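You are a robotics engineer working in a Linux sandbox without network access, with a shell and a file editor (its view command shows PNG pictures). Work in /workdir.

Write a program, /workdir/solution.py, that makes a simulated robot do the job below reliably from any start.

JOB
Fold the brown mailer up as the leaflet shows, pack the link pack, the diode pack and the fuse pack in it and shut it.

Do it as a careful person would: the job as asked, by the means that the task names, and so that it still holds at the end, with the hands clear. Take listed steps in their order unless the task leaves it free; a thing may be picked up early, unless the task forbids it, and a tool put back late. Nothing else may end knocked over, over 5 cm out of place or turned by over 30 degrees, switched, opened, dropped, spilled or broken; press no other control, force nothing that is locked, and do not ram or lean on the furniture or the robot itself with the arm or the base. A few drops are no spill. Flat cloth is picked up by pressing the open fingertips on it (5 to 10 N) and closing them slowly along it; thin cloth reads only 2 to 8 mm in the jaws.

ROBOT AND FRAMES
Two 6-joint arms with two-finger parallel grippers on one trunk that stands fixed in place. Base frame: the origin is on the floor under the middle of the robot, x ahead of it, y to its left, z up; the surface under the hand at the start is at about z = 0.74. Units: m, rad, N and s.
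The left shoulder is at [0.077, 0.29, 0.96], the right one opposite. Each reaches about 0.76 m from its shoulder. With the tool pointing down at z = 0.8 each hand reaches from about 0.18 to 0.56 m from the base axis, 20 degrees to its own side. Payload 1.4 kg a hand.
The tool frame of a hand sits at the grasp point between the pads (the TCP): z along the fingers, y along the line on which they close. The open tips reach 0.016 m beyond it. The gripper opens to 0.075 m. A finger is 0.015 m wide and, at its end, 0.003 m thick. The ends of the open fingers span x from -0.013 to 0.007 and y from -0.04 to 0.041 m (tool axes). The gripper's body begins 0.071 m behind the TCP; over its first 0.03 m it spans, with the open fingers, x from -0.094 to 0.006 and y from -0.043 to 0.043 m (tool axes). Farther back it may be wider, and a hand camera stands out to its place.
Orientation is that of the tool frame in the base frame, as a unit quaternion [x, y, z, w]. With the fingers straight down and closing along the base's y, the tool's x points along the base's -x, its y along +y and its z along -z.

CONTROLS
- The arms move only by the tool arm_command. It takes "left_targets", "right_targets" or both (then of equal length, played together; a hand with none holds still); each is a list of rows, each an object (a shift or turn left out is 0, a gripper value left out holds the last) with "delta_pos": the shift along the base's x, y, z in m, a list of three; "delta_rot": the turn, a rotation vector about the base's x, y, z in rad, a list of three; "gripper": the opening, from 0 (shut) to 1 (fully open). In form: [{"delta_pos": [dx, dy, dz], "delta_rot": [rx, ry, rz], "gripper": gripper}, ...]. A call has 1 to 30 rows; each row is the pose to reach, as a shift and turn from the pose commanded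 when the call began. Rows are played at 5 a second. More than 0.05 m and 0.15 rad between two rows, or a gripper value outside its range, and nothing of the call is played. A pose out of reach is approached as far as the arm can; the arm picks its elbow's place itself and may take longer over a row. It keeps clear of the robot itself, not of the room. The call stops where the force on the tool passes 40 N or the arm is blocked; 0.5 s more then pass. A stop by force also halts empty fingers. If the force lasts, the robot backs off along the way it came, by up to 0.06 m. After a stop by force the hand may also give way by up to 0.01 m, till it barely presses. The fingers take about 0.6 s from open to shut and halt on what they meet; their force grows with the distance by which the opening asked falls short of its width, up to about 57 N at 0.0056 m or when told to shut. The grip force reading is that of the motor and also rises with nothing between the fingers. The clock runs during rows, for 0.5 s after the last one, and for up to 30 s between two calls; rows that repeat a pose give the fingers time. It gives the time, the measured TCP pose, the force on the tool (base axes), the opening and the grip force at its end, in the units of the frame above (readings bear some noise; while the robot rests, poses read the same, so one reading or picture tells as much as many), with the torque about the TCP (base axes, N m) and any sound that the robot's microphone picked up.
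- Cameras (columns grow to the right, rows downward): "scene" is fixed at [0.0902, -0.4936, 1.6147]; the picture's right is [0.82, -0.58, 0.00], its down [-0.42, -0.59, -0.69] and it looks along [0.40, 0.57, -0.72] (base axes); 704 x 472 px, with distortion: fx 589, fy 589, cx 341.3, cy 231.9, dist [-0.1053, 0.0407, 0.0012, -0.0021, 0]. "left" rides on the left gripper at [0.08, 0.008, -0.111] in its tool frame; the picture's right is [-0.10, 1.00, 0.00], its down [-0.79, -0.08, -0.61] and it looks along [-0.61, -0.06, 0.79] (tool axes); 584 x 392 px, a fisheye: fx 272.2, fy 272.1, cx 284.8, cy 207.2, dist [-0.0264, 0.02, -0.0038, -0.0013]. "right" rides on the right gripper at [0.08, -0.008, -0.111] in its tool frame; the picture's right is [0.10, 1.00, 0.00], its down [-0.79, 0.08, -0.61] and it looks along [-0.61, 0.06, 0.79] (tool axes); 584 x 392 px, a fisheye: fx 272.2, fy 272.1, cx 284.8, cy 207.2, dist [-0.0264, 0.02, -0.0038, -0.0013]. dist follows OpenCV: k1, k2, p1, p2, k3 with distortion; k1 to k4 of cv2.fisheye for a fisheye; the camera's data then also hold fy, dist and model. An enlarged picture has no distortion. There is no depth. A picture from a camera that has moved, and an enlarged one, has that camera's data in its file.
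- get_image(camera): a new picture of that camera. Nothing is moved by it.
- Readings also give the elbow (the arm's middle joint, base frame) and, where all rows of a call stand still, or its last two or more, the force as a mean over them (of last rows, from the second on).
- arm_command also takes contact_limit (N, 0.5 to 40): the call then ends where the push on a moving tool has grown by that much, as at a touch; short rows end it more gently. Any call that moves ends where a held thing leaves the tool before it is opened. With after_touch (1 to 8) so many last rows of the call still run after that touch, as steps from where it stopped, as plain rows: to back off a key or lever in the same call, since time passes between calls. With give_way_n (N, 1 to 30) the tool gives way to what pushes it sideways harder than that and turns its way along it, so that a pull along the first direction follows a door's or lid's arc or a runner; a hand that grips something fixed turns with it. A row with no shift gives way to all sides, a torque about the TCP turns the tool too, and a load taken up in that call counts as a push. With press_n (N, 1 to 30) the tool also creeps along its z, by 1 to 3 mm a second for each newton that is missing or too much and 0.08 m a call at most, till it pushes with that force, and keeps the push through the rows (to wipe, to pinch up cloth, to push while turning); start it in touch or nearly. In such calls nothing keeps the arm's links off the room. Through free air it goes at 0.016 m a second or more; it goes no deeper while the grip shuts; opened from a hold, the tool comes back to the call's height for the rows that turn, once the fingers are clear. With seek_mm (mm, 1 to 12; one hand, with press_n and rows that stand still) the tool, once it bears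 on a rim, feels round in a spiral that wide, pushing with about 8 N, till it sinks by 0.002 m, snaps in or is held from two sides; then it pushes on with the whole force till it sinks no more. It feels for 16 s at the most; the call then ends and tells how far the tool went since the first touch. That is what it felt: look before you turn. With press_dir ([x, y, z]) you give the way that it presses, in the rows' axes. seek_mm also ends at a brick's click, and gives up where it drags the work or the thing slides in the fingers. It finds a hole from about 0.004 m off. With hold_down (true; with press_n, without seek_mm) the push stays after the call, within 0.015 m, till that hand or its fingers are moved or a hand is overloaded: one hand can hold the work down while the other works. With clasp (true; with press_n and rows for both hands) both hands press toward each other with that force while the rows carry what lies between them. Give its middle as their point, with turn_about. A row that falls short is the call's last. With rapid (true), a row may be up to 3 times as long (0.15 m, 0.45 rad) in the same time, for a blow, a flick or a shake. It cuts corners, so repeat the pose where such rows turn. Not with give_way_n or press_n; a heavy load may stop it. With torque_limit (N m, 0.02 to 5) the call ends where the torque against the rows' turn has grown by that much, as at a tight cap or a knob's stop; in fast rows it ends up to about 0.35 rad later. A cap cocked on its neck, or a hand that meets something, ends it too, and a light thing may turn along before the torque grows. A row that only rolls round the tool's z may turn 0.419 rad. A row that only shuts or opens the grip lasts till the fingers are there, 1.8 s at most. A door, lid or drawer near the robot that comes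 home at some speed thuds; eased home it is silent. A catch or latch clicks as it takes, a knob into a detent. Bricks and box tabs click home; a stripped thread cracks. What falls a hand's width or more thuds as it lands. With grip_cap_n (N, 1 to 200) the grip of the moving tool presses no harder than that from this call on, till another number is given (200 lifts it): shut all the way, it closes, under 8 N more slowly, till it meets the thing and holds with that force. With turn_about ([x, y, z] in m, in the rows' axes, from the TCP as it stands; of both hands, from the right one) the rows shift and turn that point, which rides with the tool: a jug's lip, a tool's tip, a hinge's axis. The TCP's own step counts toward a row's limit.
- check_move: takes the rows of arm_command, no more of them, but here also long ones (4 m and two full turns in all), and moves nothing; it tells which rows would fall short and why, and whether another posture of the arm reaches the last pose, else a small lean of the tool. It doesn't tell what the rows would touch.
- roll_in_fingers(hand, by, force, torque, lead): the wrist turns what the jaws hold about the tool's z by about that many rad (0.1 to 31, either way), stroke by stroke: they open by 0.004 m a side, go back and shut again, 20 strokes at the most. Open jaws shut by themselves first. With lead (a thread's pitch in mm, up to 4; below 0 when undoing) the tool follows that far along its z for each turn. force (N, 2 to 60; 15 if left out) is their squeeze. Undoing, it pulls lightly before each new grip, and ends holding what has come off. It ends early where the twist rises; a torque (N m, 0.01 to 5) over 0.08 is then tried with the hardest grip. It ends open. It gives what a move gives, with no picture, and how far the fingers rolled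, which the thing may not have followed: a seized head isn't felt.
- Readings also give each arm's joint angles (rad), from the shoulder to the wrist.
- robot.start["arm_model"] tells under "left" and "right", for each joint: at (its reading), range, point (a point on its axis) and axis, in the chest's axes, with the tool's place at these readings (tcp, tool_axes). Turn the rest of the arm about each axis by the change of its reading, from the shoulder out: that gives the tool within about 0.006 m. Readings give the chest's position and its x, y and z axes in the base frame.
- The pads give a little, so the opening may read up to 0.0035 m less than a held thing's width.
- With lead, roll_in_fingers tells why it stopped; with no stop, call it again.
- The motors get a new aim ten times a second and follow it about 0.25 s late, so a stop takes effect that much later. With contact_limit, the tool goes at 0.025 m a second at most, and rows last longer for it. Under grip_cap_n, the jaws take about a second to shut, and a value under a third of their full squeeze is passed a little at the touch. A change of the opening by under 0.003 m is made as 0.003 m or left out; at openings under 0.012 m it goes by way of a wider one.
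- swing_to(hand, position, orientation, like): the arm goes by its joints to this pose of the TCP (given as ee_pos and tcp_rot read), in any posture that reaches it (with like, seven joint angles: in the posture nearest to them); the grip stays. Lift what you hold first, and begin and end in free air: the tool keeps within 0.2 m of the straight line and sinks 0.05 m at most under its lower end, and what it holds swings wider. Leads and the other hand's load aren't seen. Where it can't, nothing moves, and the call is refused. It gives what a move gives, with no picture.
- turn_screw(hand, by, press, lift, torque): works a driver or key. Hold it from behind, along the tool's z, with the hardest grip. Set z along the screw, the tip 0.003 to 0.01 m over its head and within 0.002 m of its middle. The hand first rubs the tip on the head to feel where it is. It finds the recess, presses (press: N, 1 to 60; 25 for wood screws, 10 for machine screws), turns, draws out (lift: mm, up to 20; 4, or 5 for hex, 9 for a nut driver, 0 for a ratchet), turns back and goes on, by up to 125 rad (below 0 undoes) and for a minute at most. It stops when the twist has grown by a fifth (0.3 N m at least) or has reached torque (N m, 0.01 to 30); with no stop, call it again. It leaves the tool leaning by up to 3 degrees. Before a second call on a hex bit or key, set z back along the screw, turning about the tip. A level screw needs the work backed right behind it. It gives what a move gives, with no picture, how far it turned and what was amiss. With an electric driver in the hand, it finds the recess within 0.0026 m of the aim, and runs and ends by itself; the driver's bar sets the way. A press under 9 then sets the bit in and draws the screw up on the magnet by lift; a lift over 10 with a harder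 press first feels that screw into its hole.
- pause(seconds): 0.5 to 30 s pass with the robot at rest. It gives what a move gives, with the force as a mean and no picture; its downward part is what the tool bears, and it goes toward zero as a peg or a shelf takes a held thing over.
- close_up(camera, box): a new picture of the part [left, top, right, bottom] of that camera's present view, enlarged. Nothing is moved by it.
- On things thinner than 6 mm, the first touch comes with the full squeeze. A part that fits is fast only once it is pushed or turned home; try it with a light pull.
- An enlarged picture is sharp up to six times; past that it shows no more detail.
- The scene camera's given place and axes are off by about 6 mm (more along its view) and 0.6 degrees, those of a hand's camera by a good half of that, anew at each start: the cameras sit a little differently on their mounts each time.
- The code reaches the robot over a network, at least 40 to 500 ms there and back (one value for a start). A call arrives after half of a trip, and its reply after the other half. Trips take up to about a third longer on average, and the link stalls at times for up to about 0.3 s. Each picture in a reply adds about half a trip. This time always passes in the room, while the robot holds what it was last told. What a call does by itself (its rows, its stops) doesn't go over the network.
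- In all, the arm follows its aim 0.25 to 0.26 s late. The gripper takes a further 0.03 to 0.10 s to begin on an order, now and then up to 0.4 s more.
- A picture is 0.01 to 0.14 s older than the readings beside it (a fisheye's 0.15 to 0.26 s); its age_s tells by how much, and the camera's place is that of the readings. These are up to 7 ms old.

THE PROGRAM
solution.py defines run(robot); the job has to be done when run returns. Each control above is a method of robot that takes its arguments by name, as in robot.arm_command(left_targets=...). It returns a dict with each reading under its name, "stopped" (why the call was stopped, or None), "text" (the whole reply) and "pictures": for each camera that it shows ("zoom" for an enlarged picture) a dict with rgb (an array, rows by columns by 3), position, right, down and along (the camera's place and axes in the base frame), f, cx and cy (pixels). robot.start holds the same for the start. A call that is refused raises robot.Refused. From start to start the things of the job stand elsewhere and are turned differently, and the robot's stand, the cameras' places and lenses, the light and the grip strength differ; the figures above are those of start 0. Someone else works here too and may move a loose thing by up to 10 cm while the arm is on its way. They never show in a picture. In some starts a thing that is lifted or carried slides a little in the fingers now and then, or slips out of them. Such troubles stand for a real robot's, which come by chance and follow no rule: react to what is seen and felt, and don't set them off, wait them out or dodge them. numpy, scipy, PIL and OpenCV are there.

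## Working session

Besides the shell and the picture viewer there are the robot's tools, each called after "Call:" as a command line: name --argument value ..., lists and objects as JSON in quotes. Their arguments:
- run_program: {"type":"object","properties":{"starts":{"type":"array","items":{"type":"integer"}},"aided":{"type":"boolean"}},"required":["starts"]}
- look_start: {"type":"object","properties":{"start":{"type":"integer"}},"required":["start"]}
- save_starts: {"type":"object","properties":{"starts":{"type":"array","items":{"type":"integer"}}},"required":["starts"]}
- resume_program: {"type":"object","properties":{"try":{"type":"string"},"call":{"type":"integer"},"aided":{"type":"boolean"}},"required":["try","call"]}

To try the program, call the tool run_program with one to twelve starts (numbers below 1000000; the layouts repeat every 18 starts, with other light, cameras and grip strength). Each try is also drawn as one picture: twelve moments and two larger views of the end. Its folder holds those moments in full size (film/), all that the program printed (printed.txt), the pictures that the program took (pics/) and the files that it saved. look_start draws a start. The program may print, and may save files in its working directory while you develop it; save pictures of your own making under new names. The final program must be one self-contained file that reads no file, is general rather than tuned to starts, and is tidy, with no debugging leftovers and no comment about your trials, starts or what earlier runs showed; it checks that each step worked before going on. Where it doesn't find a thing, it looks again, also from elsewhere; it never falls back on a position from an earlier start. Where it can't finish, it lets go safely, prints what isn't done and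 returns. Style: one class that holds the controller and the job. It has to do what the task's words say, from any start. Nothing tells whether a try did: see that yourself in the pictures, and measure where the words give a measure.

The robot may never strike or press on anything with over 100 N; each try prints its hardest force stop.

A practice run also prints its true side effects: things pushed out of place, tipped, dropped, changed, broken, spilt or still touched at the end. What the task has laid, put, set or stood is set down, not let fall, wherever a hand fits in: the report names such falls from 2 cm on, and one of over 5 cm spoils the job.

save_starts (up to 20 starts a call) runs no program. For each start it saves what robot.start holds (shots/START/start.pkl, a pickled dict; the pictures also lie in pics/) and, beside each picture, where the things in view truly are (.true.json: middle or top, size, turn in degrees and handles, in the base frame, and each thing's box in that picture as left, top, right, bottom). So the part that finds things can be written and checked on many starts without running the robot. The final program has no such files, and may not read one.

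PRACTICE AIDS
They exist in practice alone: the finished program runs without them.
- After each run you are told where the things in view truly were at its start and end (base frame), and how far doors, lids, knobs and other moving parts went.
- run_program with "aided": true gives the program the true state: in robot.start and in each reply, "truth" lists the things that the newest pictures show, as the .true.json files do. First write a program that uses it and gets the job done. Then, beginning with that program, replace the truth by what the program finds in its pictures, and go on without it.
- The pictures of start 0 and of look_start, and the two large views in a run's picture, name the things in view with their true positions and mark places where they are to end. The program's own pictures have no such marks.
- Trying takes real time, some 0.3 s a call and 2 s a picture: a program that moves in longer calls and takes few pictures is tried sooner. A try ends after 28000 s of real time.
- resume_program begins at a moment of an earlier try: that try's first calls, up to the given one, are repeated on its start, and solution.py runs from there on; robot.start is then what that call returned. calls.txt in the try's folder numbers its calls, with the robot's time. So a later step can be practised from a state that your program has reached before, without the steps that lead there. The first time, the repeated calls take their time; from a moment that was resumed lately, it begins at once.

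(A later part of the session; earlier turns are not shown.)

```bash
cd /workdir; cat src/c_poses.py src/d_control.py
```

```text
# Fingertip place, yaw and leans of the hands for the first pictures, about the work site.
SURVEY = [(-.085, .16, .16, 5, 30, -5), (-.005, .175, .09, 60, 40, 10), (.035, .175, .07, 90, -15, 10),
          (-.035, .075, .1, 20, -25, -30), (.045, .165, .09, -100, -10, -40), (.035, .135, .08, -100, 35, -25),
          (-.045, .15, .13, -20, 15, -10)]
LOOKOUTS = [upright([-.05, .21, .14], -20, 25, -10), upright([-.07, .19, .17], -40, 20, -20),
            upright([-.01, .25, .15], 0, 15, -20)]
OVER_TRAY = upright([-.035, .03, .13], -80, 3, -10)
SEARCH = [upright([0, .24, .15], 10, 5, 0), OVER_TRAY, upright([.13, .22, .13], 0, 30, 0),
          upright([-.08, .2, .13], -30, -15, -10)]
FRONT_HOLD = upright([-.0565, .062, .044], -90, 0, -36)
SLACK = np.zeros(6)
GRIPPED = .0007
RECOGNISED = .6

# Where the fingers come down to the table: at the side flaps' ends, and to fork up the right wing.
FLAP_ROOM = rectangle(-.04, .04, -.268, .268)
FORK_ROOM = rectangle(.14, .26, -.245, 0)
ELBOW_ROOM = rectangle(-.08, .16, 0, .37)
BEHIND_LID = rectangle(.2, .45, -.17, .17)
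TRAY_X = .4
SLOTS = {'link pack': -.051, 'diode pack': .001, 'fuse pack': .054}


def creeping(T):
    """The last few millimetres down to a pose, in rows short enough for a gentle touch."""
    return [shifted(T, z=z) for z in (.012, .007, .003, 0)]


def front_push(angle, first_lean=20.):
    """Key that pushes the front wall, which stands at this angle: first by its edge, then on its face."""
    F, lean = panel('front', front=angle), np.interp(angle, [17, 50, 65, 110], [first_lean, 20, 20, 0])
    gap = np.interp(angle, [17, 45], [JAWS, .045])
    at, bite = finger_tip(-1, gap), np.interp(angle, [17, 30], [.012, .016])
    if angle < 90 - lean:
        T = backed(upright(apply(F, [-.1215, .062, 0]), -90, lean, -32, at), -bite)
    else:
        T = upright(apply(F, [-.1065, .055, 0]), -90, lean, -32, at)
    return T, gap, F[:3, 2] * (1.4 + .021 * angle) + X * np.interp(angle, [45, 60], [3.5 - .1 * lean, 0])


def front_grip(tilt=0.):
    """Grip on the upright front wall, lifted so that the blank slopes by this angle."""
    return pose([-.0565, 0, .345 * np.sin(tilt * DEG)], turn(Y, .7 * tilt)) @ upright([0, .06, .046], -90, 0, -30)


def wing_grip(back, wing, x, y, heading):
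    return face_grip(panel('wing', back=back, wing=wing), x, y, -heading)


def wing_fork():
    """The open fingers round the edge of a wing that the lifted blank holds off the table."""
    T = face_grip(panel('wing', back=8, lid=-13, wing=32), .178, .112, -80)
    x, y, _ = apply(T, TIP)
    return shifted(T, .176 - x, .114 - y, .006 - apply(T, finger_points(.06))[:, 2].min())


def back_ear_push(angle):
    """Pose that touches the back ear at this angle, and the ear's axes."""
    F = panel('back ear', back=87, back_ear=angle)
    turned = (np.interp(angle, [0, 45, 100, 140], values)
              for values in ((20, 32, 42, 45), (2, 21, 32, 39), (-43, -42, -40, -38)))
    return against(upright(apply(F, [.0705, .138, 0]), *turned), F, 'left back ear'), F[:3, :3]


def front_ear_grip(angle, effort=1.):
    F = panel('front ear', front=86, front_ear=angle)
    return face_grip(F, -.096, .131, 14), 0, effort * F[:3, 2] * (.4 + .007 * angle)


def side_flap(outer, heading):
    """Frame of the inner wall, for the outer wall's angle and the inner wall's own heading; x and lean of the hand."""
    F = panel('inner', outer=outer, top=.2 * (heading - outer - 20), inner=.8 * (heading - outer) + 4)
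    return F, np.interp(heading, [30, 150], [.004, .021]), np.interp(heading, [30, 80, 180], [12, 30, 44])


def flap_edge_push(outer, heading, lean_in, depth):
    F, x, lean = side_flap(outer, heading)
    return astride(apply(F, [x, .2375, 0]), lean, -lean_in, [-.004, -.003 - .154 * depth, .016 - depth])


def flap_face_push(outer, heading, out, lean_in, gap, force):
    F, x, lean = side_flap(outer, heading)
    T = astride(apply(F, [x, .175 + out, 0]), lean, -lean_in, finger_tip(-1, gap))
    return against(T, F, 'left inner', gap, (-1,)), gap, force * F[:3, 2] - .5 * Y


def corner_push(outer):
    """Pose with the fingertips under the outer wall's upper edge, and the wall's axes."""
    F = panel('outer', outer=outer)
    lean_x, lean_in = np.interp(outer, [15, 80], [12, 36]), np.interp(outer, [15, 60, 95], [39, 38, 25])
    T = against(astride(apply(F, [.008, .158, 0]), lean_x, -lean_in), F, 'left outer')
    return shifted(T, z=max(0, .005 - apply(T, TIP)[2])), F[:3, :3]


def flap_pinch(heading, out, lean_in):
    """Key with one finger on the upright outer wall and the other on the inner wall, which it rolls in."""
    top = np.interp(heading, [180, 232, 255, 270], [12, 14, 44, 60])
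    F = panel('inner', outer=90, top=top, inner=heading - 90 - top)
    point = apply(F, [.021, .175 + out, 0])
    gap = (.1047 - point[1]) / np.cos(lean_in * DEG)
    force = F[:3, 2] * np.clip((heading - 110) / 40, 0, 2.5) - 3.5 * min(1, (heading - 170) / 50) * Y
    return astride(point, 44, -lean_in, finger_tip(-1, gap)), gap, force


def sprung_side(hand):
    """Angles to which a rolled side wall springs back if it has not locked."""
    return {f'{hand} outer': 50, f'{hand} top': 40, f'{hand} inner': 72}


def after_mishap(goal):
    """The most that a step with this goal, which broke off, can be taken to have done to its creases."""
    for hand in HANDS:
        if f'{hand} top' in goal:
            return sprung_side(hand)
    return {crease: 25 if crease.endswith(('ear', 'wing', 'tuck')) else angle + 15 for crease, angle in goal.items()}


def palm_press(height, gap, force):
    """Key astride the side wall, whose top the gripper's body presses down."""
    T = astride([.021, .1, height], 44, 0)
    return T, gap, np.r_[-force * Z, np.cross(T[:3, :3] @ [.005, 0, -.087], -force * Z)]


def tuck_push(angle):
    F = panel('tuck', back=88, tuck=angle)
    out, *turned = (np.interp(angle, [0, 45, 90, 130], values) for values in
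                    ((.044, .048, .046, .044), (60, 50, 40, 30), (-8, 5, 20, 32), (-52, -45, -35, -28)))
    return against(upright(apply(F, [.2305 + out, .03, 0]), *turned), F, 'tuck'), F[:3, :3]


def wing_push(angle, lid_is_free):
    """Pose that touches the wing at this angle, and the wing's axes; a lid that isn't held gives way to the push."""
    give, out, *turned = (np.interp(angle, [0, 45, 90, 125, 160], values) for values in
                          ((0, 8, 5.5, 0, -1), (.038, .038, .04, .043, .045),
                           (70, 45, 40, 35, 32), (-7, 10, 22, 40, 54), (-38, -48, -50, -48, -46)))
    F = panel('wing', back=88, lid=lid_is_free * give, wing=angle)
    return against(upright(apply(F, [.174, .092 + out, 0]), *turned), F, 'left wing'), F[:3, :3]


def tuck_pinch(lid, tuck, out, force, gap=None):
    """Key with the front fingertip on the tuck flap and, unless the gap is given, the back one on the lid."""
    point, F = apply(panel('tuck', back=88, lid=lid, tuck=tuck), [.2305 + out, .02, 0]), panel('lid', back=88, lid=lid)
    lean_x, lean_in = (np.interp(lid, [0, 13, 24, 36, 46, 56, 68], values)
                       for values in ((-5, -5, -3, 5, 15, 24, 32), (40, 36, 30, 24, 20, 18, 18)))
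    closing = upright(point, -90, lean_x, -lean_in)[:3, 1]
    side = np.sign(closing[0])
    gap = gap or np.clip((F[:3, 3] - point) @ F[:3, 2] / (side * closing @ F[:3, 2]), .014, JAWS)
    return upright(point, -90, lean_x, -lean_in, finger_tip(-side, gap)), gap, -force * Z


def lid_press(lid, lean_x, force, back, gap):
    """Key with the back fingertip on the lid, this far behind its front edge."""
    point = apply(panel('lid', back=88, lid=lid), [.2305 - back, .02, 0])
    side = np.sign(upright(point, -90, lean_x, -18)[0, 1])
    return upright(point, -90, lean_x, -18, finger_tip(side, gap + CARD)), gap, -force * Z


class Job:
    """The controller of both arms and the job's steps. A step that fails raises RuntimeError."""

    def __init__(self, robot):
        self.robot, self.reading = robot, robot.start
        self.state = np.zeros(UNKNOWNS)
        self.frame = self.site = on_table(.375, .045, 0)
        self.packs, self.obstacles, self.walls = {}, None, None
        self.holder, self.held, self.hold, self.hold_push, self.hold_lead = None, None, None, None, 0.
        self.mount = {hand: invert(self.read_pose(hand)) @ read_camera(robot.start['pictures'][hand]) for hand in HANDS}
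        self.greys = {hand: [] for hand in HANDS}
        self.carrying, self.clicked, self.attempt, self.agreement = False, False, 0, 1.
        self.heading = {hand: np.zeros(6) for hand in HANDS}
        self.forget_aims()

    # ------------------------------------------------------------------ controller

    def forget_aims(self):
        """Takes the arms to be aimed at where they are, as after a stop."""
        self.command = {hand: self.read_pose(hand) for hand in HANDS}
        self.servo_aim = {hand: self.read_joints(hand) for hand in HANDS}
        self.aim = {hand: self.true_joints(hand) for hand in HANDS}
        self.wrench = {hand: np.zeros(6) for hand in HANDS}

    def read_pose(self, hand):
        return pose(self.reading[f'{hand}_ee_pos'], Rotation.from_quat(self.reading[f'{hand}_tcp_rot']).as_matrix())

    def read_joints(self, hand):
        return np.delete(self.reading[f'{hand}_joint angles'], 2)

    def gap(self, hand):
        return self.reading[f'{hand}_grip_width']

    def offsets(self, hand):
        return self.state[ARM[hand]][:6]

    def true_joints(self, hand, joints=None):
        """The joint readings, corrected for their offsets, sag and backlash."""
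        joints = self.read_joints(hand) if joints is None else joints
        slack = BACKLASH * np.tanh((self.servo_aim[hand] - joints) / .004)
        return joints + self.offsets(hand) + sag(*forward(hand, joints)) - slack

    def for_arm(self, hand, T):
        """A base-frame pose as this arm, which stands a little off, has to be told it."""
        return invert(stand_of(hand, self.state[ARM[hand]])) @ T

    def local(self, hand, joints):
        """The tool pose at these joint angles, in the present frame as that hand sees it."""
        return sided(hand, invert(self.for_arm(hand, self.frame)) @ forward(hand, joints)[0])

    def aimed(self, hand):
        return self.local(hand, self.aim[hand])

    def here(self, hand):
        return self.local(hand, self.true_joints(hand))

    def tip(self, hand, at=TIP):
        return apply(self.here(hand), at)

    def lag(self, hand):
        """From the fingertips to where they are aimed."""
        return apply(self.aimed(hand), TIP) - self.tip(hand)

    def own_axes(self, hand):
        """Turns a vector from the hand's view of the present frame into the base frame."""
        return self.frame[:3, :3] * [1, SIGN[hand], 1]

    def needed_force(self, hand):
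        """The push that would bring the fingertips to where they are aimed."""
        T, points, axes = forward(hand, self.aim[hand])
        levers = np.cross(axes, apply(T, TIP) - points) @ self.own_axes(hand)
        compliance = levers.T @ (levers / SERVO[:, None])
        return self.wrench[hand][:3] @ self.own_axes(hand) + np.linalg.solve(compliance, self.lag(hand))

    def servo_pose(self, hand, joints, wrench):
        """The pose to command so that the soft arm comes to these joint angles while it pushes with this wrench."""
        T, points, axes = forward(hand, joints)
        self.heading[hand] = np.clip(self.heading[hand] + (joints - self.aim[hand]) / .002, -1, 1)
        torque = np.cross(axes, apply(T, TIP) - points) @ wrench[:3] + axes @ wrench[3:]
        lead = (FRICTION + BACKLASH) * self.heading[hand] - BIAS + torque / SERVO - sag(T, points, axes)
        self.aim[hand], self.wrench[hand] = joints, wrench
        self.servo_aim[hand] = np.clip(joints - self.offsets(hand) + lead, LOWEST + .01, HIGHEST - .01)
        return forward(hand, self.servo_aim[hand])[0]

    def waypoint(self, hand, key):
        """Base-frame pose, joint angles, jaw opening and wrench of a key; see move."""
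        T, gap, push = (*key, None, None)[:3] if isinstance(key, tuple) else (key, None, None)
        wanted = self.for_arm(hand, self.frame @ sided(hand, T))
        joints = nearest_joints(hand, wanted)
        T = forward(hand, joints)[0]
        if steps_between(T, wanted, .006, .25) > 1:
            raise RuntimeError(f'the {hand} hand cannot reach that far')
        if push is None:
            return T, joints, gap, None
        force, torque = np.r_[push, 0, 0, 0][:6].reshape(2, 3) @ self.own_axes(hand).T
        return T, joints, gap, np.r_[force, SIGN[hand] * torque]

    def move(self, keys, step=.012, angle=.08, hold=0, by_joints=False, **options):
        """Moves each hand in `keys` through its list of keys; both lists are played together.

        A key is a pose, or a tuple of pose, jaw opening and push (a force at the tips, perhaps with a torque); what
        is left out stays as it was. step and angle (rad) bound each row, and hold repeats the last row.
        """
        paths = {hand: [self.waypoint(hand, key) for key in (path if isinstance(path, list) else [path])]
                 for hand, path in keys.items()}
        rows, stations = [], list(zip(*paths.values()))
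        for index, goals in enumerate(stations, 1):
            legs, count = {}, 1
            for hand, (T, joints, gap, wrench) in zip(paths, goals):
                here, before = forward(hand, self.aim[hand])[0], self.wrench[hand]
                change = np.zeros(6) if wrench is None else wrench - before
                count = max(count, steps_between(here, T, step, angle), np.linalg.norm(change[:3]) / 4)
                legs[hand] = (here @ pose(TIP), T @ pose(TIP), self.aim[hand], joints, before, change, gap)
            shares = np.linspace(0, 1, int(np.ceil(count - 1e-6)) + 1)[1:]
            if index == len(stations) and step >= .02:
                shares = np.r_[shares[:-1], 1 - .25 * shares[0], 1]
            for share in shares:
                rows.append({})
                for hand, (A, B, first, last, before, change, gap) in legs.items():
                    joints, margin = inverse(hand, blend(A, B, share) @ pose(-TIP))
                    if by_joints or margin < .05:
                        joints = first + share * (last - first)
                    T = self.servo_pose(hand, joints, before + share * change)
                    rows[-1][hand] = (off_deck(T, max(gap or 0, self.gap(hand))), gap)
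        self.play(rows + rows[-1:] * hold, options)

    def reachable(self, hand, T):
        """Whether a base-frame pose is in easy reach, with the wrist clear of walls, cards and the robot's deck."""
        joints, margin = inverse(hand, self.for_arm(hand, T))
        body = np.vstack([apply(T, [CAMERA, [-.06, 0, -.08]]), forward(hand, joints)[1][3:]])
        return (margin > .05 and joints[2] < 2.7 and not on_grid(self.walls, body).any()
                and (np.maximum(body[:, 0] - .2, body[:, 2] - .905) > 0).all())

    def travel(self, keys, **options):
        """A quick move through free air."""
        self.move(keys, step=.04, angle=.13, by_joints=True, **options)

    def play(self, rows, options):
        """Sends rows of commanded poses and jaw openings, in as many calls as they need.

        Card that slides off a fingertip ends the call and slackens both arms. The aims are then taken up again.
        """
        interruptions = 0
        while rows:
            last, sent, done = dict(self.command), [], 0
            while done < len(rows) and len(sent) < 30:
                size = max(steps_between(last[hand], T, .049, .149) for hand, (T, _) in rows[done].items())
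                share = 1 / max(1, np.ceil(size))
                last.update({hand: blend(last[hand], T, share) for hand, (T, _) in rows[done].items()})
                sent.append((done, {hand: self.row(hand, last[hand], gap) for hand, (_, gap) in rows[done].items()}))
                done += int(share == 1)
            targets = {f'{hand}_targets': [row[hand] for _, row in sent] for hand in rows[0]}
            self.reading = self.robot.arm_command(**targets, **options)
            self.clicked |= 'click' in self.reading['text']
            stop = self.reading['stopped']
            if not stop:
                self.command, rows = last, rows[done:]
                continue
            interruptions += 1
            if 'left the tool' not in stop or self.carrying or interruptions > 4:
                self.forget_aims()
                raise RuntimeError(stop)
            self.command = {hand: self.read_pose(hand) for hand in HANDS}
            for hand in set(HANDS) - set(rows[0]):
                self.play([{hand: (last[hand], None)}], {})
            row = re.search(r'row (\d+)', stop)
            rows = rows[sent[min(int(row[1]), len(sent)) - 1 if row else -1][0]:]

    def row(self, hand, T, gap):
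        start = self.command[hand]
        row = dict(delta_pos=(T[:3, 3] - start[:3, 3]).tolist(),
                   delta_rot=to_vector(T[:3, :3] @ start[:3, :3].T).tolist())
        return row if gap is None else dict(row, gripper=min(1., float(gap) / JAWS))

    def wait(self, seconds):
        self.reading = self.robot.pause(seconds=seconds)
```

```bash
cd /workdir; cat src/e_seeing.py src/f_packs.py
```

```text
    # ------------------------------------------------------------------ seeing

    def view(self, hand):
        """A new picture of a hand's camera, with what is needed to place it."""
        picture = self.robot.get_image(camera=hand)['pictures'][hand]
        joints = inverse(hand, read_camera(picture) @ invert(self.mount[hand]))[0]
        return dict(prepare(picture, self.greys[hand]), hand=hand, mount=self.mount[hand],
                    joints=self.true_joints(hand, joints) - self.offsets(hand))

    def mailer(self):
        return on_table(*self.state[PLACE])

    def bend(self, crease):
        return self.state[BENDS][CREASES.index(crease)]

    def assume(self, angles):
        self.state[BENDS][[CREASES.index(crease) for crease in angles]] = list(angles.values())

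    def survey(self):
        """Finds the flat blank, calibrates both arms on it from several sides, and maps the table."""
        spread = np.r_[.03, .03, 6, np.full(len(CREASES), .5), ARM_SPREAD, ARM_SPREAD]
        for _ in range(3):
            views = []
            for x, y, z, *turned in SURVEY:
                self.travel({hand: (upright([x, y, z], *turned), 0) for hand in HANDS}, hold=2)
                views += [self.view(hand) for hand in HANDS]
            start = np.zeros(UNKNOWNS)
            start[PLACE] = find_blank(views, start)
            state, _, agree, in_sight = fit(views, start, spread, REACHES)
            if (agree.sum(1) >= .6 * in_sight.sum(1)).all():
                break
        else:
            raise RuntimeError('the flat blank was not found')
        self.state, self.frame = state, on_table(*state[PLACE])
        for hand in HANDS:
            self.aim[hand] = self.aim[hand] + self.offsets(hand)
        self.packs = {name: find_pack(views, state, name) for name in PACKS}
        obstacles = find_obstacles(views, state, [pack for pack in self.packs.values() if pack])
        self.obstacles = obstacles.astype(np.float32)
        self.walls = grown(cv2.erode(self.obstacles * (GRID[..., 0] > .25), np.ones((11, 11))), .06)

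    def detour(self, hand, T):
        """For a pose behind the upright lid, the one by which the hand gets round the wing: a list of one or none."""
        x, y, _ = apply(sided(hand, invert(self.mailer()) @ self.frame) @ T, TIP)
        return [shifted(T, y=.23 - y)] if self.is_braced() and x > .1 and y < .22 else []

    def rest(self, *hands, at=LOOKOUTS[0]):
        """Brings hands to where they are out of the way and see the mailer."""
        self.frame = self.site
        for hand in hands:
            for T in self.detour(hand, self.here(hand)):
                self.travel({hand: T})
        self.travel({hand: (at, 0, SLACK) for hand in hands}, hold=2)
        for hand in hands:
            aimed, here = (forward(hand, joints)[0] for joints in (self.aim[hand], self.true_joints(hand)))
            if steps_between(shifted(aimed, z=.003), here, .007, .08) > 1:
                # In free air, such an error means that an earlier command fell short.
                self.command[hand] = moved_alike(self.command[hand], shifted(aimed, z=.003), here)
                self.travel({hand: at}, hold=2)
        self.frame = self.mailer()

    def look(self, *hands, expected=()):
        """Finds the mailer with these hands' cameras, from one lookout after another."""
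        views = []
        for lookout in LOOKOUTS:
            self.rest(*hands, at=lookout)
            views += [self.view(hand) for hand in hands]
            if self.locate(views[-2 * len(hands):], dict(expected)):
                break
        else:
            raise RuntimeError('the mailer was not recognised')
        if self.holder and self.held != 'wing':
            self.straighten()

    def locate(self, views, expected):
        """Finds the mailer and its creases' angles anew, if it can; expected gives those that a step has changed."""
        state, self.agreement = refit(views, self.state, expected)
        if self.agreement >= RECOGNISED:
            self.state, self.frame = state, on_table(*state[PLACE])
        return self.agreement >= RECOGNISED

    # ------------------------------------------------------------------ the table and the packs

    def drag(self, keys, shifts, force, pull):
        """Presses fingertips on a flat thing and, if it is there, draws each of them over the table by its shift."""
        self.move({hand: [(shifted(T, z=.008), 0), shifted(T, z=.004), (T, 0, -2 * Z), (T, 0, -force * Z)]
                   for hand, T in keys.items()}, step=.015)
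        if all(self.tip(hand)[2] > apply(T, TIP)[2] - .007 for hand, T in keys.items()):
            ends = {hand: self.tip(hand) + shifts[hand] for hand in keys}
            pushes = {hand: pull * unit(shifts[hand]) - force * Z for hand in keys}
            self.move({hand: [(T, 0, pushes[hand]), shifted(T, *shifts[hand])] for hand, T in keys.items()}, step=.008)
            for _ in range(2):
                self.move({hand: shifted(self.aimed(hand), *np.clip(ends[hand] - self.tip(hand), -.015, .015)[:2])
                           for hand in keys}, step=.008)
        self.move({hand: [(self.here(hand), 0, SLACK), shifted(self.here(hand), z=.06)] for hand in keys}, step=.015)

    def pack_cells(self, *names):
        packs = [self.packs[name] for name in names if self.packs[name]]
        return drawn([placed([footprint(size)], *place)[0] for *place, size in packs])

    def work_room(self, x, y):
        """The cells that the blank and the fingers need for folding at this place."""
        return drawn(placed([*BLANK, FLAP_ROOM, FORK_ROOM], x, y, 0) + placed([FLAP_ROOM], TRAY_X, y, 0))

    def choose_site(self):
        """Picks the place for folding: in easy reach of both arms and clear of other things."""
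        obstacles, packs = self.obstacles * (GRID[..., 0] > .25), self.pack_cells(*PACKS)

        def cost(place):
            room = self.work_room(*place)
            crowded = (obstacles * np.maximum(room, drawn(placed([ELBOW_ROOM], *place, 0)))).sum()
            return crowded + .05 * (packs * room).sum() + 200 * np.linalg.norm(np.subtract(place, (.375, .055)))

        places = [(x, y) for x in np.arange(.34, .381, .004) for y in np.arange(.01, .091, .005)]
        self.site = on_table(*min(places, key=cost), 0)

    def clear_site(self):
        """Slides the packs out of the blank's way and the fingers'."""
        self.choose_site()
        way = [place_of(blend(self.mailer(), self.site, share)) for share in np.linspace(0, 1, 8)]
        swept = [outline for place in way for outline in placed(BLANK, *place)] + placed([BEHIND_LID], *way[-1])
        room = np.maximum(self.work_room(*self.site[:2, 3]), drawn(swept))
        for _ in range(7):
            for name in PACKS:
                self.search(name)
            crowding = {name: (self.pack_cells(name) * room).sum() for name in PACKS}
            plans = [(*self.plan_slide(name, room), name) for name in PACKS if crowding[name] > 3]
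            plans = [plan for plan in plans if plan[1] is not None]
            if not plans:
                return
            _, way, name = min(plans, key=lambda plan: plan[0])
            self.slide(name, *way)

    def hand_for(self, y):
        return LEFT if y > self.site[1, 3] else RIGHT

    def grasp(self, pack):
        """A base-frame pose in which the hand on its side can take a pack by its long sides, or None."""
        x, y, yaw, _ = pack
        hand = self.hand_for(y)
        poses = [on_table(x, y, yaw + flip) @ upright([.003, 0, .007], 0, 33) for flip in (0, 180)]
        poses = [T for T in poses if self.reachable(hand, T) and self.reachable(hand, shifted(T, z=.07))
                 and SIGN[hand] * (apply(T, CAMERA)[1] - self.site[1, 3]) > .185]
        return max(poses, key=lambda T: inverse(hand, T)[1], default=None)

    def plan_slide(self, name, room):
        """Cost and way (hand, fingertip pose, shift) of the best slide of a pack off these cells and into reach."""
        x, y, yaw, size = self.packs[name]
        hand = self.hand_for(y)
        mailer = BLANK if self.bend('back') < 45 else [footprint((.15, .24))]
        others = self.pack_cells(*set(PACKS) - {name}) + drawn(placed(mailer, *self.state[PLACE]))
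        shape = stamp(placed([footprint(size, .005)], 0, 0, yaw))
        bumps = covered(self.obstacles + .3 * others, shape)
        shifts = square_grid(.2, .008).reshape(-1, 2)
        paths = on_grid(bumps, np.linspace(0, 1, 25)[:, None, None] * shifts + [x, y])
        costs = (paths.max(0) + paths[-1] + .5 * on_grid(covered(room, shape), shifts + [x, y])
                 + 60 * np.linalg.norm(shifts, axis=1)
                 + 400 * np.maximum(0, np.linalg.norm(shifts + [x, y] - SHOULDER[hand][:2], axis=1) - .56))
        heading = np.arctan2(y - SHOULDER[hand][1], x - SHOULDER[hand][0]) / DEG
        safe = np.maximum(0, np.array(size[:2]) / 2 - [.014, .017])
        near_end = placed([np.clip(-.1 * turn(Z, heading - yaw)[:2, 0], -safe, safe)], x, y, yaw)[0]
        presses = [on_table(*spot, heading) @ upright([0, 0, size[2]], 0, lean)
                   for spot in ((x, y), near_end) for lean in (10, 20, 0, 30, 38, -10, 45)]
        presses = [T for T in presses if self.reachable(hand, T) and self.reachable(hand, shifted(T, z=.07))]
        unreached = 5 if room.any() else 100
        best = (np.inf, None)
        for cost, shift in sorted(zip(costs, map(tuple, shifts))):
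            if cost >= best[0]:
                break
            nearer = np.add(shift, .015 * unit(np.array(shift)))
            press = next((T for T in presses if self.reachable(hand, shifted(T, *shift))), None)
            if press is not None:
                cost += unreached * any(self.grasp((x + dx, y + dy, yaw, size)) is None for dx, dy in (shift, nearer))
                best = min(best, (cost, (hand, press, shift) if any(shift) else None), key=lambda plan: plan[0])
        return best

    def hover(self, hand, name, T, gap):
        """Goes over a pose at a pack and looks again; gives the pose as it now is, or None if the pack has gone."""
        self.frame, before = pose([0, 0, TABLE]), self.packs[name]
        T = invert(self.frame) @ T
        high, low = (sided(hand, shifted(T, z=z)) for z in (np.clip(self.tip(hand)[2] - T[2, 3], .07, .14), .07))
        self.travel({hand: [(key, gap) for key in (*self.detour(hand, high), high, low)]}, hold=2)
        self.packs[name] = now = find_pack([self.view(hand)], self.state, name)
        if now is None or np.hypot(*np.subtract(now[:2], before[:2])) > .025:
            return None
        turned = (now[2] - before[2] + 90) % 180 - 90
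        T = pose([*now[:2], 0], turn(Z, turned)) @ pose([-before[0], -before[1], 0]) @ T
        return sided(hand, T) if abs(turned) < 20 else None

    def slide(self, name, hand, press, shift):
        """Draws a pack over the table with the shut fingertips on its top."""
        T = self.hover(hand, name, press, 0)
        if T is not None:
            self.drag({hand: T}, {hand: np.array([shift[0], SIGN[hand] * shift[1], 0])}, 3, 1)
            self.packs[name] = find_pack([self.view(hand)], self.state, name)
        self.rest(hand)

    def search(self, name):
        """Looks for a pack whose place isn't known, from one spot after another."""
        for T in SEARCH * 2:
            for hand in sorted(HANDS, key=lambda hand: -SIGN[hand] * SLOTS[name]):
                if self.packs[name]:
                    return
                self.frame = self.site
                self.travel({hand: (T, 0)}, hold=2)
                self.packs[name] = find_pack([self.view(hand)], self.state, name)
                self.rest(hand)
        if not self.packs[name]:
            raise RuntimeError(f'the {name} was not found')

    def is_packed(self, name):
        pack = self.packs[name]
        return pack and (np.abs(apply(invert(self.mailer()), [*pack[:2], TABLE])[:2]) < (.04, .085)).all()

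    def pack(self, name):
        """Puts one pack in the tray and sees that it lies there."""
        self.let_go()
        for _ in range(10):
            if self.is_packed(name):
                return
            self.shift_tray(.05)
            if not self.packs[name]:
                self.search(name)
                continue
            grasp = self.grasp(self.packs[name])
            if grasp is None:
                way = self.plan_slide(name, np.zeros(GRID.shape[:2]))[1]
                if way is None:
                    break
                self.slide(name, *way)
                continue
            hand = self.hand_for(self.packs[name][1])
            T = self.hover(hand, name, grasp, JAWS)
            try:
                if T is not None:
                    self.carry(hand, name, T)
            except RuntimeError:
                self.carrying = False
                self.withdraw(hand)
                self.packs[name] = find_pack([self.view(hand)], self.state, name)
            self.look(hand)
        raise RuntimeError(f'the {name} could not be packed')

    def holds_pack(self, hand):
        return .012 < self.gap(hand) < .052

    def carry(self, hand, name, T):
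        """Takes a pack and lays it in the tray; if that fails time and again, it is put back."""
        frame = self.frame
        self.move({hand: [shifted(T, z=.03), shifted(T, z=.012), shifted(T, z=.005), T]}, step=.02)
        self.move({hand: (T, 0)}, hold=4, grip_cap_n=22)
        for _ in range(3):
            if not self.holds_pack(hand):
                raise RuntimeError('the pack is not in the grip')
            try:
                return self.lay_in(hand, name)
            except RuntimeError:
                self.wait(1)
        self.frame = frame
        self.travel({hand: [shifted(self.here(hand), z=.08), shifted(T, z=.1)]})
        self.move({hand: [shifted(T, z=.012), shifted(T, z=.004)]}, step=.02)
        raise RuntimeError('the pack would not go in')

    def lay_in(self, hand, name):
        y = SIGN[hand] * SLOTS[name]
        end = astride([.007, y, .0125 + .076 * abs(y)], 33, 190 * y)
        self.carrying, self.frame = True, self.mailer()
        T = self.here(hand)
        self.move({hand: shifted(T, z=.04)}, step=.02)
        T = shifted(T, z=max(.04, .095 - apply(T, TIP)[2]))
        self.travel({hand: [T, *self.detour(hand, T), shifted(end, -.05, .2 - y, .095)]})
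        if not self.locate([self.view(OTHER[hand])], {}):
            raise RuntimeError('the tray was not recognised')
        if not self.holds_pack(hand):
            raise RuntimeError('the pack has slipped out')
        self.travel({hand: shifted(end, -.03, -.3 * y, .095)})
        self.move({hand: [shifted(end, -.008, -.25 * y, .075), shifted(end, 0, -.15 * y, .025), shifted(end, z=.008),
                          end]}, step=.02, hold=1)
        self.carrying = False
        self.move({hand: (end, self.gap(hand) + .009)}, hold=2)
        self.move({hand: [shifted(end, z=.02), shifted(end, -.008, -.25 * y, .07), shifted(end, -.035, -.3 * y, .11)]},
                  step=.025)
        self.travel({hand: (OVER_TRAY, JAWS)}, hold=2)
        self.packs[name] = find_pack([self.view(hand)], self.state, name)
```

```bash
cd /workdir; sed -n 1,300p src/g_fold.py
```

```text
    # ------------------------------------------------------------------ folding

    def grip(self, hand, T):
        """Shuts the jaws on a panel's faces."""
        self.move({hand: (T, 0)}, hold=3, grip_cap_n=200)
        if self.gap(hand) < GRIPPED:
            raise RuntimeError('the grip missed the card')

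    def pin(self, hand, T, force, gap=0.):
        """Holds the floor down with the fingertips."""
        self.move({hand: [(shifted(T, z=.03), gap), shifted(T, z=.008), shifted(T, z=.004), (T, gap, -2 * Z),
                          (T, gap, -force * Z)]}, step=.02, grip_cap_n=20)

    def unpin(self, hand):
        T = self.here(hand)
        self.move({hand: [(T, None, SLACK), shifted(T, z=.088)]}, step=.03, angle=.13)

    def withdraw(self, hand):
        """Lets go and backs a hand out along its fingers and up."""
        T = self.here(hand)
        gap = min(JAWS, max(.025, self.gap(hand) + .012))
        self.move({hand: [(T, gap, SLACK)] * 4 + [backed(T, .03), shifted(backed(T, .04), z=.06)]}, step=.015, hold=2)

    def off_site(self, site):
        """How far the mailer's flap ends lie from where they would be at this site."""
        ends = [[0, .2, 0], [0, -.2, 0]]
        return np.linalg.norm(apply(self.mailer(), ends) - apply(site, ends), axis=1).max()

    def bring(self, tolerance=.011):
        """Draws the blank to the work site with the fingertips of both hands."""
        for attempt in range(6):
            if self.off_site(self.site) < tolerance + .002 * attempt:
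                return
            start, self.frame = self.mailer(), pose([0, 0, TABLE])
            x = .088 if min(start[0, 3], self.site[0, 3]) < .335 else 0
            points = {hand: [apply(invert(self.frame) @ T, [x, k * .135, CARD]) * [1, k, 1] for T in (start, self.site)]
                      for hand, k in SIGN.items()}
            keys = {hand: upright(first, 0, 5) for hand, (first, _) in points.items()}
            self.travel({hand: (shifted(T, z=.07), 0) for hand, T in keys.items()}, hold=2)
            if not self.locate([self.view(hand) for hand in HANDS], {}):
                self.look(*HANDS)
            elif self.off_site(start) < .008:
                self.frame = pose([0, 0, TABLE])
                self.drag(keys, {hand: last - first for hand, (first, last) in points.items()}, 9, 2.5)
                self.state[PLACE] = place_of(self.site)
                self.look(*HANDS)
        if self.off_site(self.site) > tolerance + .011:
            raise RuntimeError('the blank would not slide into reach')

    def pinch_up(self, hand, toe, outward, width, turned, roll):
        """Sets one fingertip down behind a crease, takes the panel's edge with the other and rolls the panel up."""
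        toe, side = np.array(toe), -np.sign(upright(toe, *turned)[:3, 1] @ outward)
        edge = toe @ outward + width

        def rolled(angle, gap=JAWS):
            R = turn(np.cross(outward, Z), angle)
            return pose(toe - R @ toe, R) @ upright(toe, *turned, finger_tip(side, gap + .002))

        self.travel({hand: (shifted(rolled(4), z=.04), JAWS)})
        self.move({hand: shifted(rolled(4), z=.008)})
        self.move({hand: [(rolled(4), JAWS, -2 * Z)] * 2 + [(rolled(4), JAWS, -14 * Z)]}, step=.004)
        toe[:2] = self.tip(hand, finger_tip(side, JAWS + .002))[:2]
        width = edge - toe @ outward
        gap = min(JAWS, width + .009)
        self.move({hand: [(rolled(4, gap), gap), rolled(1, gap), rolled(-2.5, gap)]}, hold=1, grip_cap_n=20)
        short = to_vector(self.here(hand)[:3, :3] @ self.aimed(hand)[:3, :3].T) @ np.cross(outward, Z) / DEG
        flat = -2.5 - np.clip(short, 0, 3)
        self.move({hand: [(rolled(flat, gap), gap, -18 * Z), (rolled(flat, width), 0)]}, hold=2, grip_cap_n=10)
        # The outer finger slides up to the edge as its load goes over to the other one.
        self.move({hand: [rolled(angle, width) for angle in np.linspace(flat, 5, 19)]})
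        self.move({hand: [rolled(angle, self.gap(hand)) for angle in np.linspace(12, roll, 4)]}, hold=3, grip_cap_n=15)
        self.move({hand: [(rolled(roll), JAWS, -10 * Z)] * 3 + [(rolled(30), JAWS, SLACK), shifted(rolled(24), z=.006),
                                                               shifted(rolled(24), z=.045)]}, step=.02)

    def lift_flap(self, hand):
        self.bring(.03)
        self.pinch_up(hand, [-.008, .171, CARD], Y, .0665, (0, 10, 0), 48 - max(0, self.bend(f'{hand} inner') - 3))
        self.look(hand, expected={f'{hand} inner': 20})

    def lift_front(self):
        self.bring(.03)
        self.pinch_up(RIGHT, [-.052, .06, CARD], -X, .069, (-90, 0, -20), 44)
        self.look(RIGHT, expected={'front': 17})

    def raise_front(self):
        """Bends the front wall far over, so that it springs back to upright."""
        self.bring(.03)
        lean = np.interp(self.mailer()[0, 3], [.34, .37], [2, 20])
        start = shifted(front_push(17, lean)[0], -.013)
        holder = upright([.04, .045, CARD], -90, 0, -36)
        self.travel({RIGHT: (shifted(start, z=.06), JAWS), LEFT: (shifted(holder, z=.06), .0225)})
        self.pin(LEFT, holder, 25, .0225)
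        self.move({RIGHT: creeping(start)}, step=.02)
        self.move({RIGHT: [front_push(angle, lean) for angle in (17, 30, 45, 60, 75, 90, 105, 120)]}, step=.007)
        for last, angle in ((120, 137), (137, 151), (151, 151)):
            force = turn(Y, angle - last) @ self.needed_force(RIGHT) + turn(Y, angle) @ Z * .08 * (angle - last)
            self.move({RIGHT: (front_push(angle)[0], .045, force * min(1, 13 / np.linalg.norm(force)))}, .006, hold=1)
        self.wait(10)
        easing = [(*front_push(angle)[:2], share * front_push(angle)[2])
                  for angle, share in ((135, .6), (120, .4), (100, .1), (75, 0))]
        self.move({RIGHT: easing + [shifted(backed(easing[-1][0], .04), z=.01)]}, step=.015)
        self.unpin(LEFT)
        self.look(*HANDS, expected={'front': 88, 'left front ear': -14, 'right front ear': -14})

    def fork_wing(self):
        """Lifts the blank by its front wall, so that the right hand gets round the wing and grips it."""
        self.bring(.03)
        fork = wing_fork()
        self.travel({RIGHT: (shifted(fork, 0, .06, .06), .06), LEFT: (shifted(front_grip(), z=.05), .045)})
        self.move({LEFT: front_grip()}, step=.025)
        self.grip(LEFT, front_grip())
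        self.move({LEFT: [front_grip(5), front_grip(17)],
                   RIGHT: [shifted(fork, 0, .06, .03), shifted(fork, 0, .055, .005)]}, step=.015, hold=1)
        self.move({RIGHT: fork}, step=.015)
        raised = [wing_grip(12, 27, .178, .11, 86), wing_grip(27, 22, .178, .11, 100)]
        self.move({LEFT: [front_grip(8.5), front_grip()], RIGHT: raised}, step=.015, hold=1)
        self.grip(RIGHT, raised[-1])
        self.move({LEFT: [(front_grip(), .0225)] * 3 + [shifted(front_grip(), z=.045)]}, step=.025)
        self.assume({'back': 22, 'lid': 4, 'right wing': 22})

    def raise_back(self):
        """Stands the back wall and the lid up by the right wing, while the left hand pins the floor."""
        if self.bend('back') < 28:
            self.fork_wing()
        else:
            self.grip_from_side(RIGHT, wing_grip(self.bend('back'), self.bend('right wing'), .178, .11, 100))
        pin, angles = upright([-.008, 0, CARD], -90, 10, -16), self.state[BENDS].copy()
        self.move({LEFT: (shifted(pin, z=.085), 0)}, step=.025)
        self.pin(LEFT, pin, 16)
        self.locate([self.view(LEFT)], {})
        self.state[BENDS] = angles
        tip = self.tip(RIGHT)
        at = (.0565 + np.hypot(tip[0] - .0565, tip[2]), .092 + (tip[1] - .092) / np.cos(self.bend('right wing') * DEG), 100)
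        self.move({RIGHT: [(wing_grip(back, wing, *at), 0, turn(Y, -back) @ [-.5, 0, .7 + .024 * back])
                           for back, wing in ((40, 20), (60, 15), (82, 7)) if back > self.bend('back')]}, hold=1)
        lag = np.clip(self.aimed(RIGHT)[0, 3] - self.here(RIGHT)[0, 3] - .003, -.01, 0)
        self.move({RIGHT: (shifted(wing_grip(83, 7, *at), lag), 0, [-3, 0, -14])})
        self.assume({'back': 80})
        self.unpin(LEFT)
        self.travel({LEFT: upright([-.04, .2, .12], -60, 10, -25)})
        self.take_hold(RIGHT, 'wing', wing_grip(86, 5, *at), [-3, 0, -16], lag)
        self.look(LEFT, expected={'back': 85, 'lid': 2, 'right wing': 5})
        if self.bend('back') < 65:
            self.holder = self.held = None
            raise RuntimeError('the back wall did not come up')

    def steady(self):
        """Has the holding hand press the mailer on the table, where the mailer now is."""
        self.move({self.holder: (shifted(self.hold, self.hold_lead), 0, self.hold_push)}, hold=1)
        if not self.is_held():
            raise RuntimeError('the hold on the mailer was lost')

    def is_held(self):
        return self.gap(self.holder) > GRIPPED and np.linalg.norm(self.tip(self.holder) - apply(self.hold, TIP)) < .028

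    def straighten(self):
        """Moves the holding hand so that the back wall, as last seen, comes upright."""
        astray = (apply(self.aimed(self.holder), TIP) - apply(self.hold, TIP))[0] - self.hold_lead
        error = self.bend('back') - 87.5 + 500 * astray
        self.lean_back(np.clip(self.hold_lead + .0008 * error * (abs(error) > 1.5), -.016, .006))

    def lean_back(self, lead):
        """Leans the back wall out by the holding hand, as long as no side wall keeps it upright."""
        if not self.is_braced():
            self.hold_lead = lead
        self.steady()

    def is_braced(self):
        return max(self.bend(f'{hand} top') for hand in HANDS) >= 60

    def shift_tray(self, tolerance):
        """Carries the mailer, by its front wall and with the holding hand, to where its sides can be reached."""
        self.site = on_table(TRAY_X, self.site[1, 3], 0)
        holder, hand = self.holder, OTHER[self.holder or LEFT]
        for attempt in range(3):
            if self.off_site(self.site) < tolerance + .008 * attempt:
                return
            T, way = self.grip_front(hand), invert(self.mailer()) @ shifted(self.site, .003)
            keys = {hand: [(T, 0, [3 if holder else 0, 0, -1]), sided(hand, way) @ T]}
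            if holder:
                held = shifted(self.hold, self.hold_lead)
                keys[holder] = [(held, 0, [-3, 0, -4]), sided(holder, way) @ held]
            self.move(keys, step=.008, hold=1)
            self.state[PLACE] = place_of(self.site)
            self.frame = self.mailer()
            if holder:
                self.steady()
            self.release(hand, 'front')
            self.look(hand)

    def fold_back_ear(self, hand):
        def key(angle, effort=1.):
            T, axes = back_ear_push(angle)
            return T, 0, effort * axes[:, 2] * (.4 + .016 * angle)

        self.hold_lid(OTHER[hand])
        start, most = key(-24)[0], 144 + 10 * (self.attempt > 0)
        self.travel({hand: (shifted(start, -.01, .045, .05), 0)})
        self.move({hand: [shifted(start, 0, .03, .02), start]}, step=.025)
        self.move({hand: [key(angle) for angle in np.linspace(-10, most, 10)]}, step=.01, angle=.12, hold=15)
        self.move({hand: [key(120, .4), key(95, 0), key(70, 0), shifted(key(70)[0], 0, .05, .06)]}, step=.02, angle=.14)
        self.look(hand, expected={f'{hand} back ear': 84})

    def fold_front_ear(self, hand):
        self.hold_lid(OTHER[hand])
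        T = front_ear_grip(32)[0]
        start = shifted(T, *apply(front_ear_grip(-8)[0], TIP) - apply(T, TIP) + .004 * X)
        self.travel({hand: (shifted(start, z=.06), .055)})
        self.move({hand: start}, step=.02)
        self.move({hand: [(start, .015), (start, .015), (blend(start, T, .5), 0)]})
        self.grip(hand, T)
        self.move({hand: [front_ear_grip(angle) for angle in np.linspace(40, 150, 7)]}, angle=.13, hold=20)
        if self.gap(hand) < GRIPPED:
            raise RuntimeError('the ear slipped out of the grip')
        self.assume({f'{hand} front ear': 85})
        end = front_ear_grip(88, 0)
        self.move({hand: [front_ear_grip(120, .4), end] + [(end[0], .019)] * 2 + [shifted(end[0], z=.045)]},
                  step=.02, angle=.14)
        self.look(hand)

    def take_hold(self, hand, part, T, push, lead=0.):
        """Presses the mailer down with a hand that has gripped this part of it, and has the other hand let go."""
        other, other_part, keys = self.holder, self.held, {hand: (shifted(T, lead), 0, push)}
        if other:
            keys[other] = (self.here(other), 0, SLACK)
        self.move(keys, hold=int(not other))
        self.holder, self.held, self.hold, self.hold_push, self.hold_lead = hand, part, T, np.array(push), lead
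        if other:
            self.release(other, other_part)
            self.look(other)

    def release(self, hand, part):
        """Opens a holding hand and takes it off the lid or the front wall."""
        T = self.here(hand)
        self.move({hand: [(T, 0, SLACK)] + [(T, .035)] * 3 + [shifted(T, 0, .055 * (part != 'front'), .08)]}, step=.025)

    def let_go(self):
        hand, part = self.holder, self.held
        if hand:
            self.holder = self.held = None
            self.release(hand, part)
            self.look(hand)

    def lid_grip(self, x, y, heading):
        """Grip on the lid as it now stands, over the wing."""
        return face_grip(panel('lid', back=self.bend('back'), lid=self.bend('lid')), x, y, -heading)

    def grip_from_side(self, hand, T):
        self.travel({hand: [(shifted(T, -.04, .06, .09), .055), shifted(T, 0, .055, .08)]})
        self.move({hand: [backed(T, .02), T]}, step=.025)
        self.grip(hand, T)

    def hold_lid(self, hand):
        """Has a hand hold the mailer down by its lid, at a place where the other hand reaches its side."""
        if (self.holder, self.held) == (hand, 'lid'):
            return self.shift_tray(.03)
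        if not self.holder and not self.is_braced():
            self.raise_back()
        if self.holder == hand:
            self.hold_lid(OTHER[hand])
        self.grip_from_side(hand, self.lid_grip(.162, .083, 122))
        self.take_hold(hand, 'lid', wing_grip(88, 0, .162, .083, 122), [-3, 0, -18], -.001)
        self.shift_tray(.016)

    def roll_side(self, hand):
        """Raises a side wall, from wherever it stands, rolls its flap over the ears and locks it."""
        self.hold_lid(OTHER[hand])
        outer, flap = self.bend(f'{hand} outer'), self.bend(f'{hand} top') + self.bend(f'{hand} inner')
        if self.attempt and outer < 8 and flap < 45:
            # A back ear that is not quite in lies on the wall and keeps it down.
            self.fold_back_ear(hand)
        if (self.attempt or hand == RIGHT) and outer < 38:
            self.bend_wing_back(hand)
        if outer < 38 and flap < 42:
            self.push_flap(hand, outer, outer + flap)
        else:
            # A flap that has been bent far is too limp to carry the wall up.
            if outer < 38:
                self.push_corner(hand, outer)
            self.push_outer_wall(hand)
        self.lock_side(hand)

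    def bend_wing_back(self, hand):
        """Bends a wing, such as the one by which the lid was raised, out of the side flap's way."""
        self.grip_from_side(hand, wing_grip(89, 3, .176, .126, 122))
        self.move({hand: (wing_grip(90, -13, .176, .126, 122), 0, X)}, hold=5)
        self.release(hand, 'wing')
        self.look(hand, expected={f'{hand} wing': -5})

    def push_flap(self, hand, outer, heading):
        """Raises a side wall by its flap, first by the flap's edge and then on its face."""
        def ahead(path):
            return [(max(outer, at[0]), *at[1:]) for at in path if at[1] > heading - 4]

        if heading < 60:
            start = flap_edge_push(outer, heading, np.interp(heading, [22, 58], [22, 28]), .016)
        else:
            start = flap_face_push(outer, heading, .044, 32, 0, 0)[0]
        start, lead = shifted(start, y=.011 + .0001 * heading * (heading > 30)), self.hold_lead
        # Leaning the lid back takes its wing further out of the way.
```

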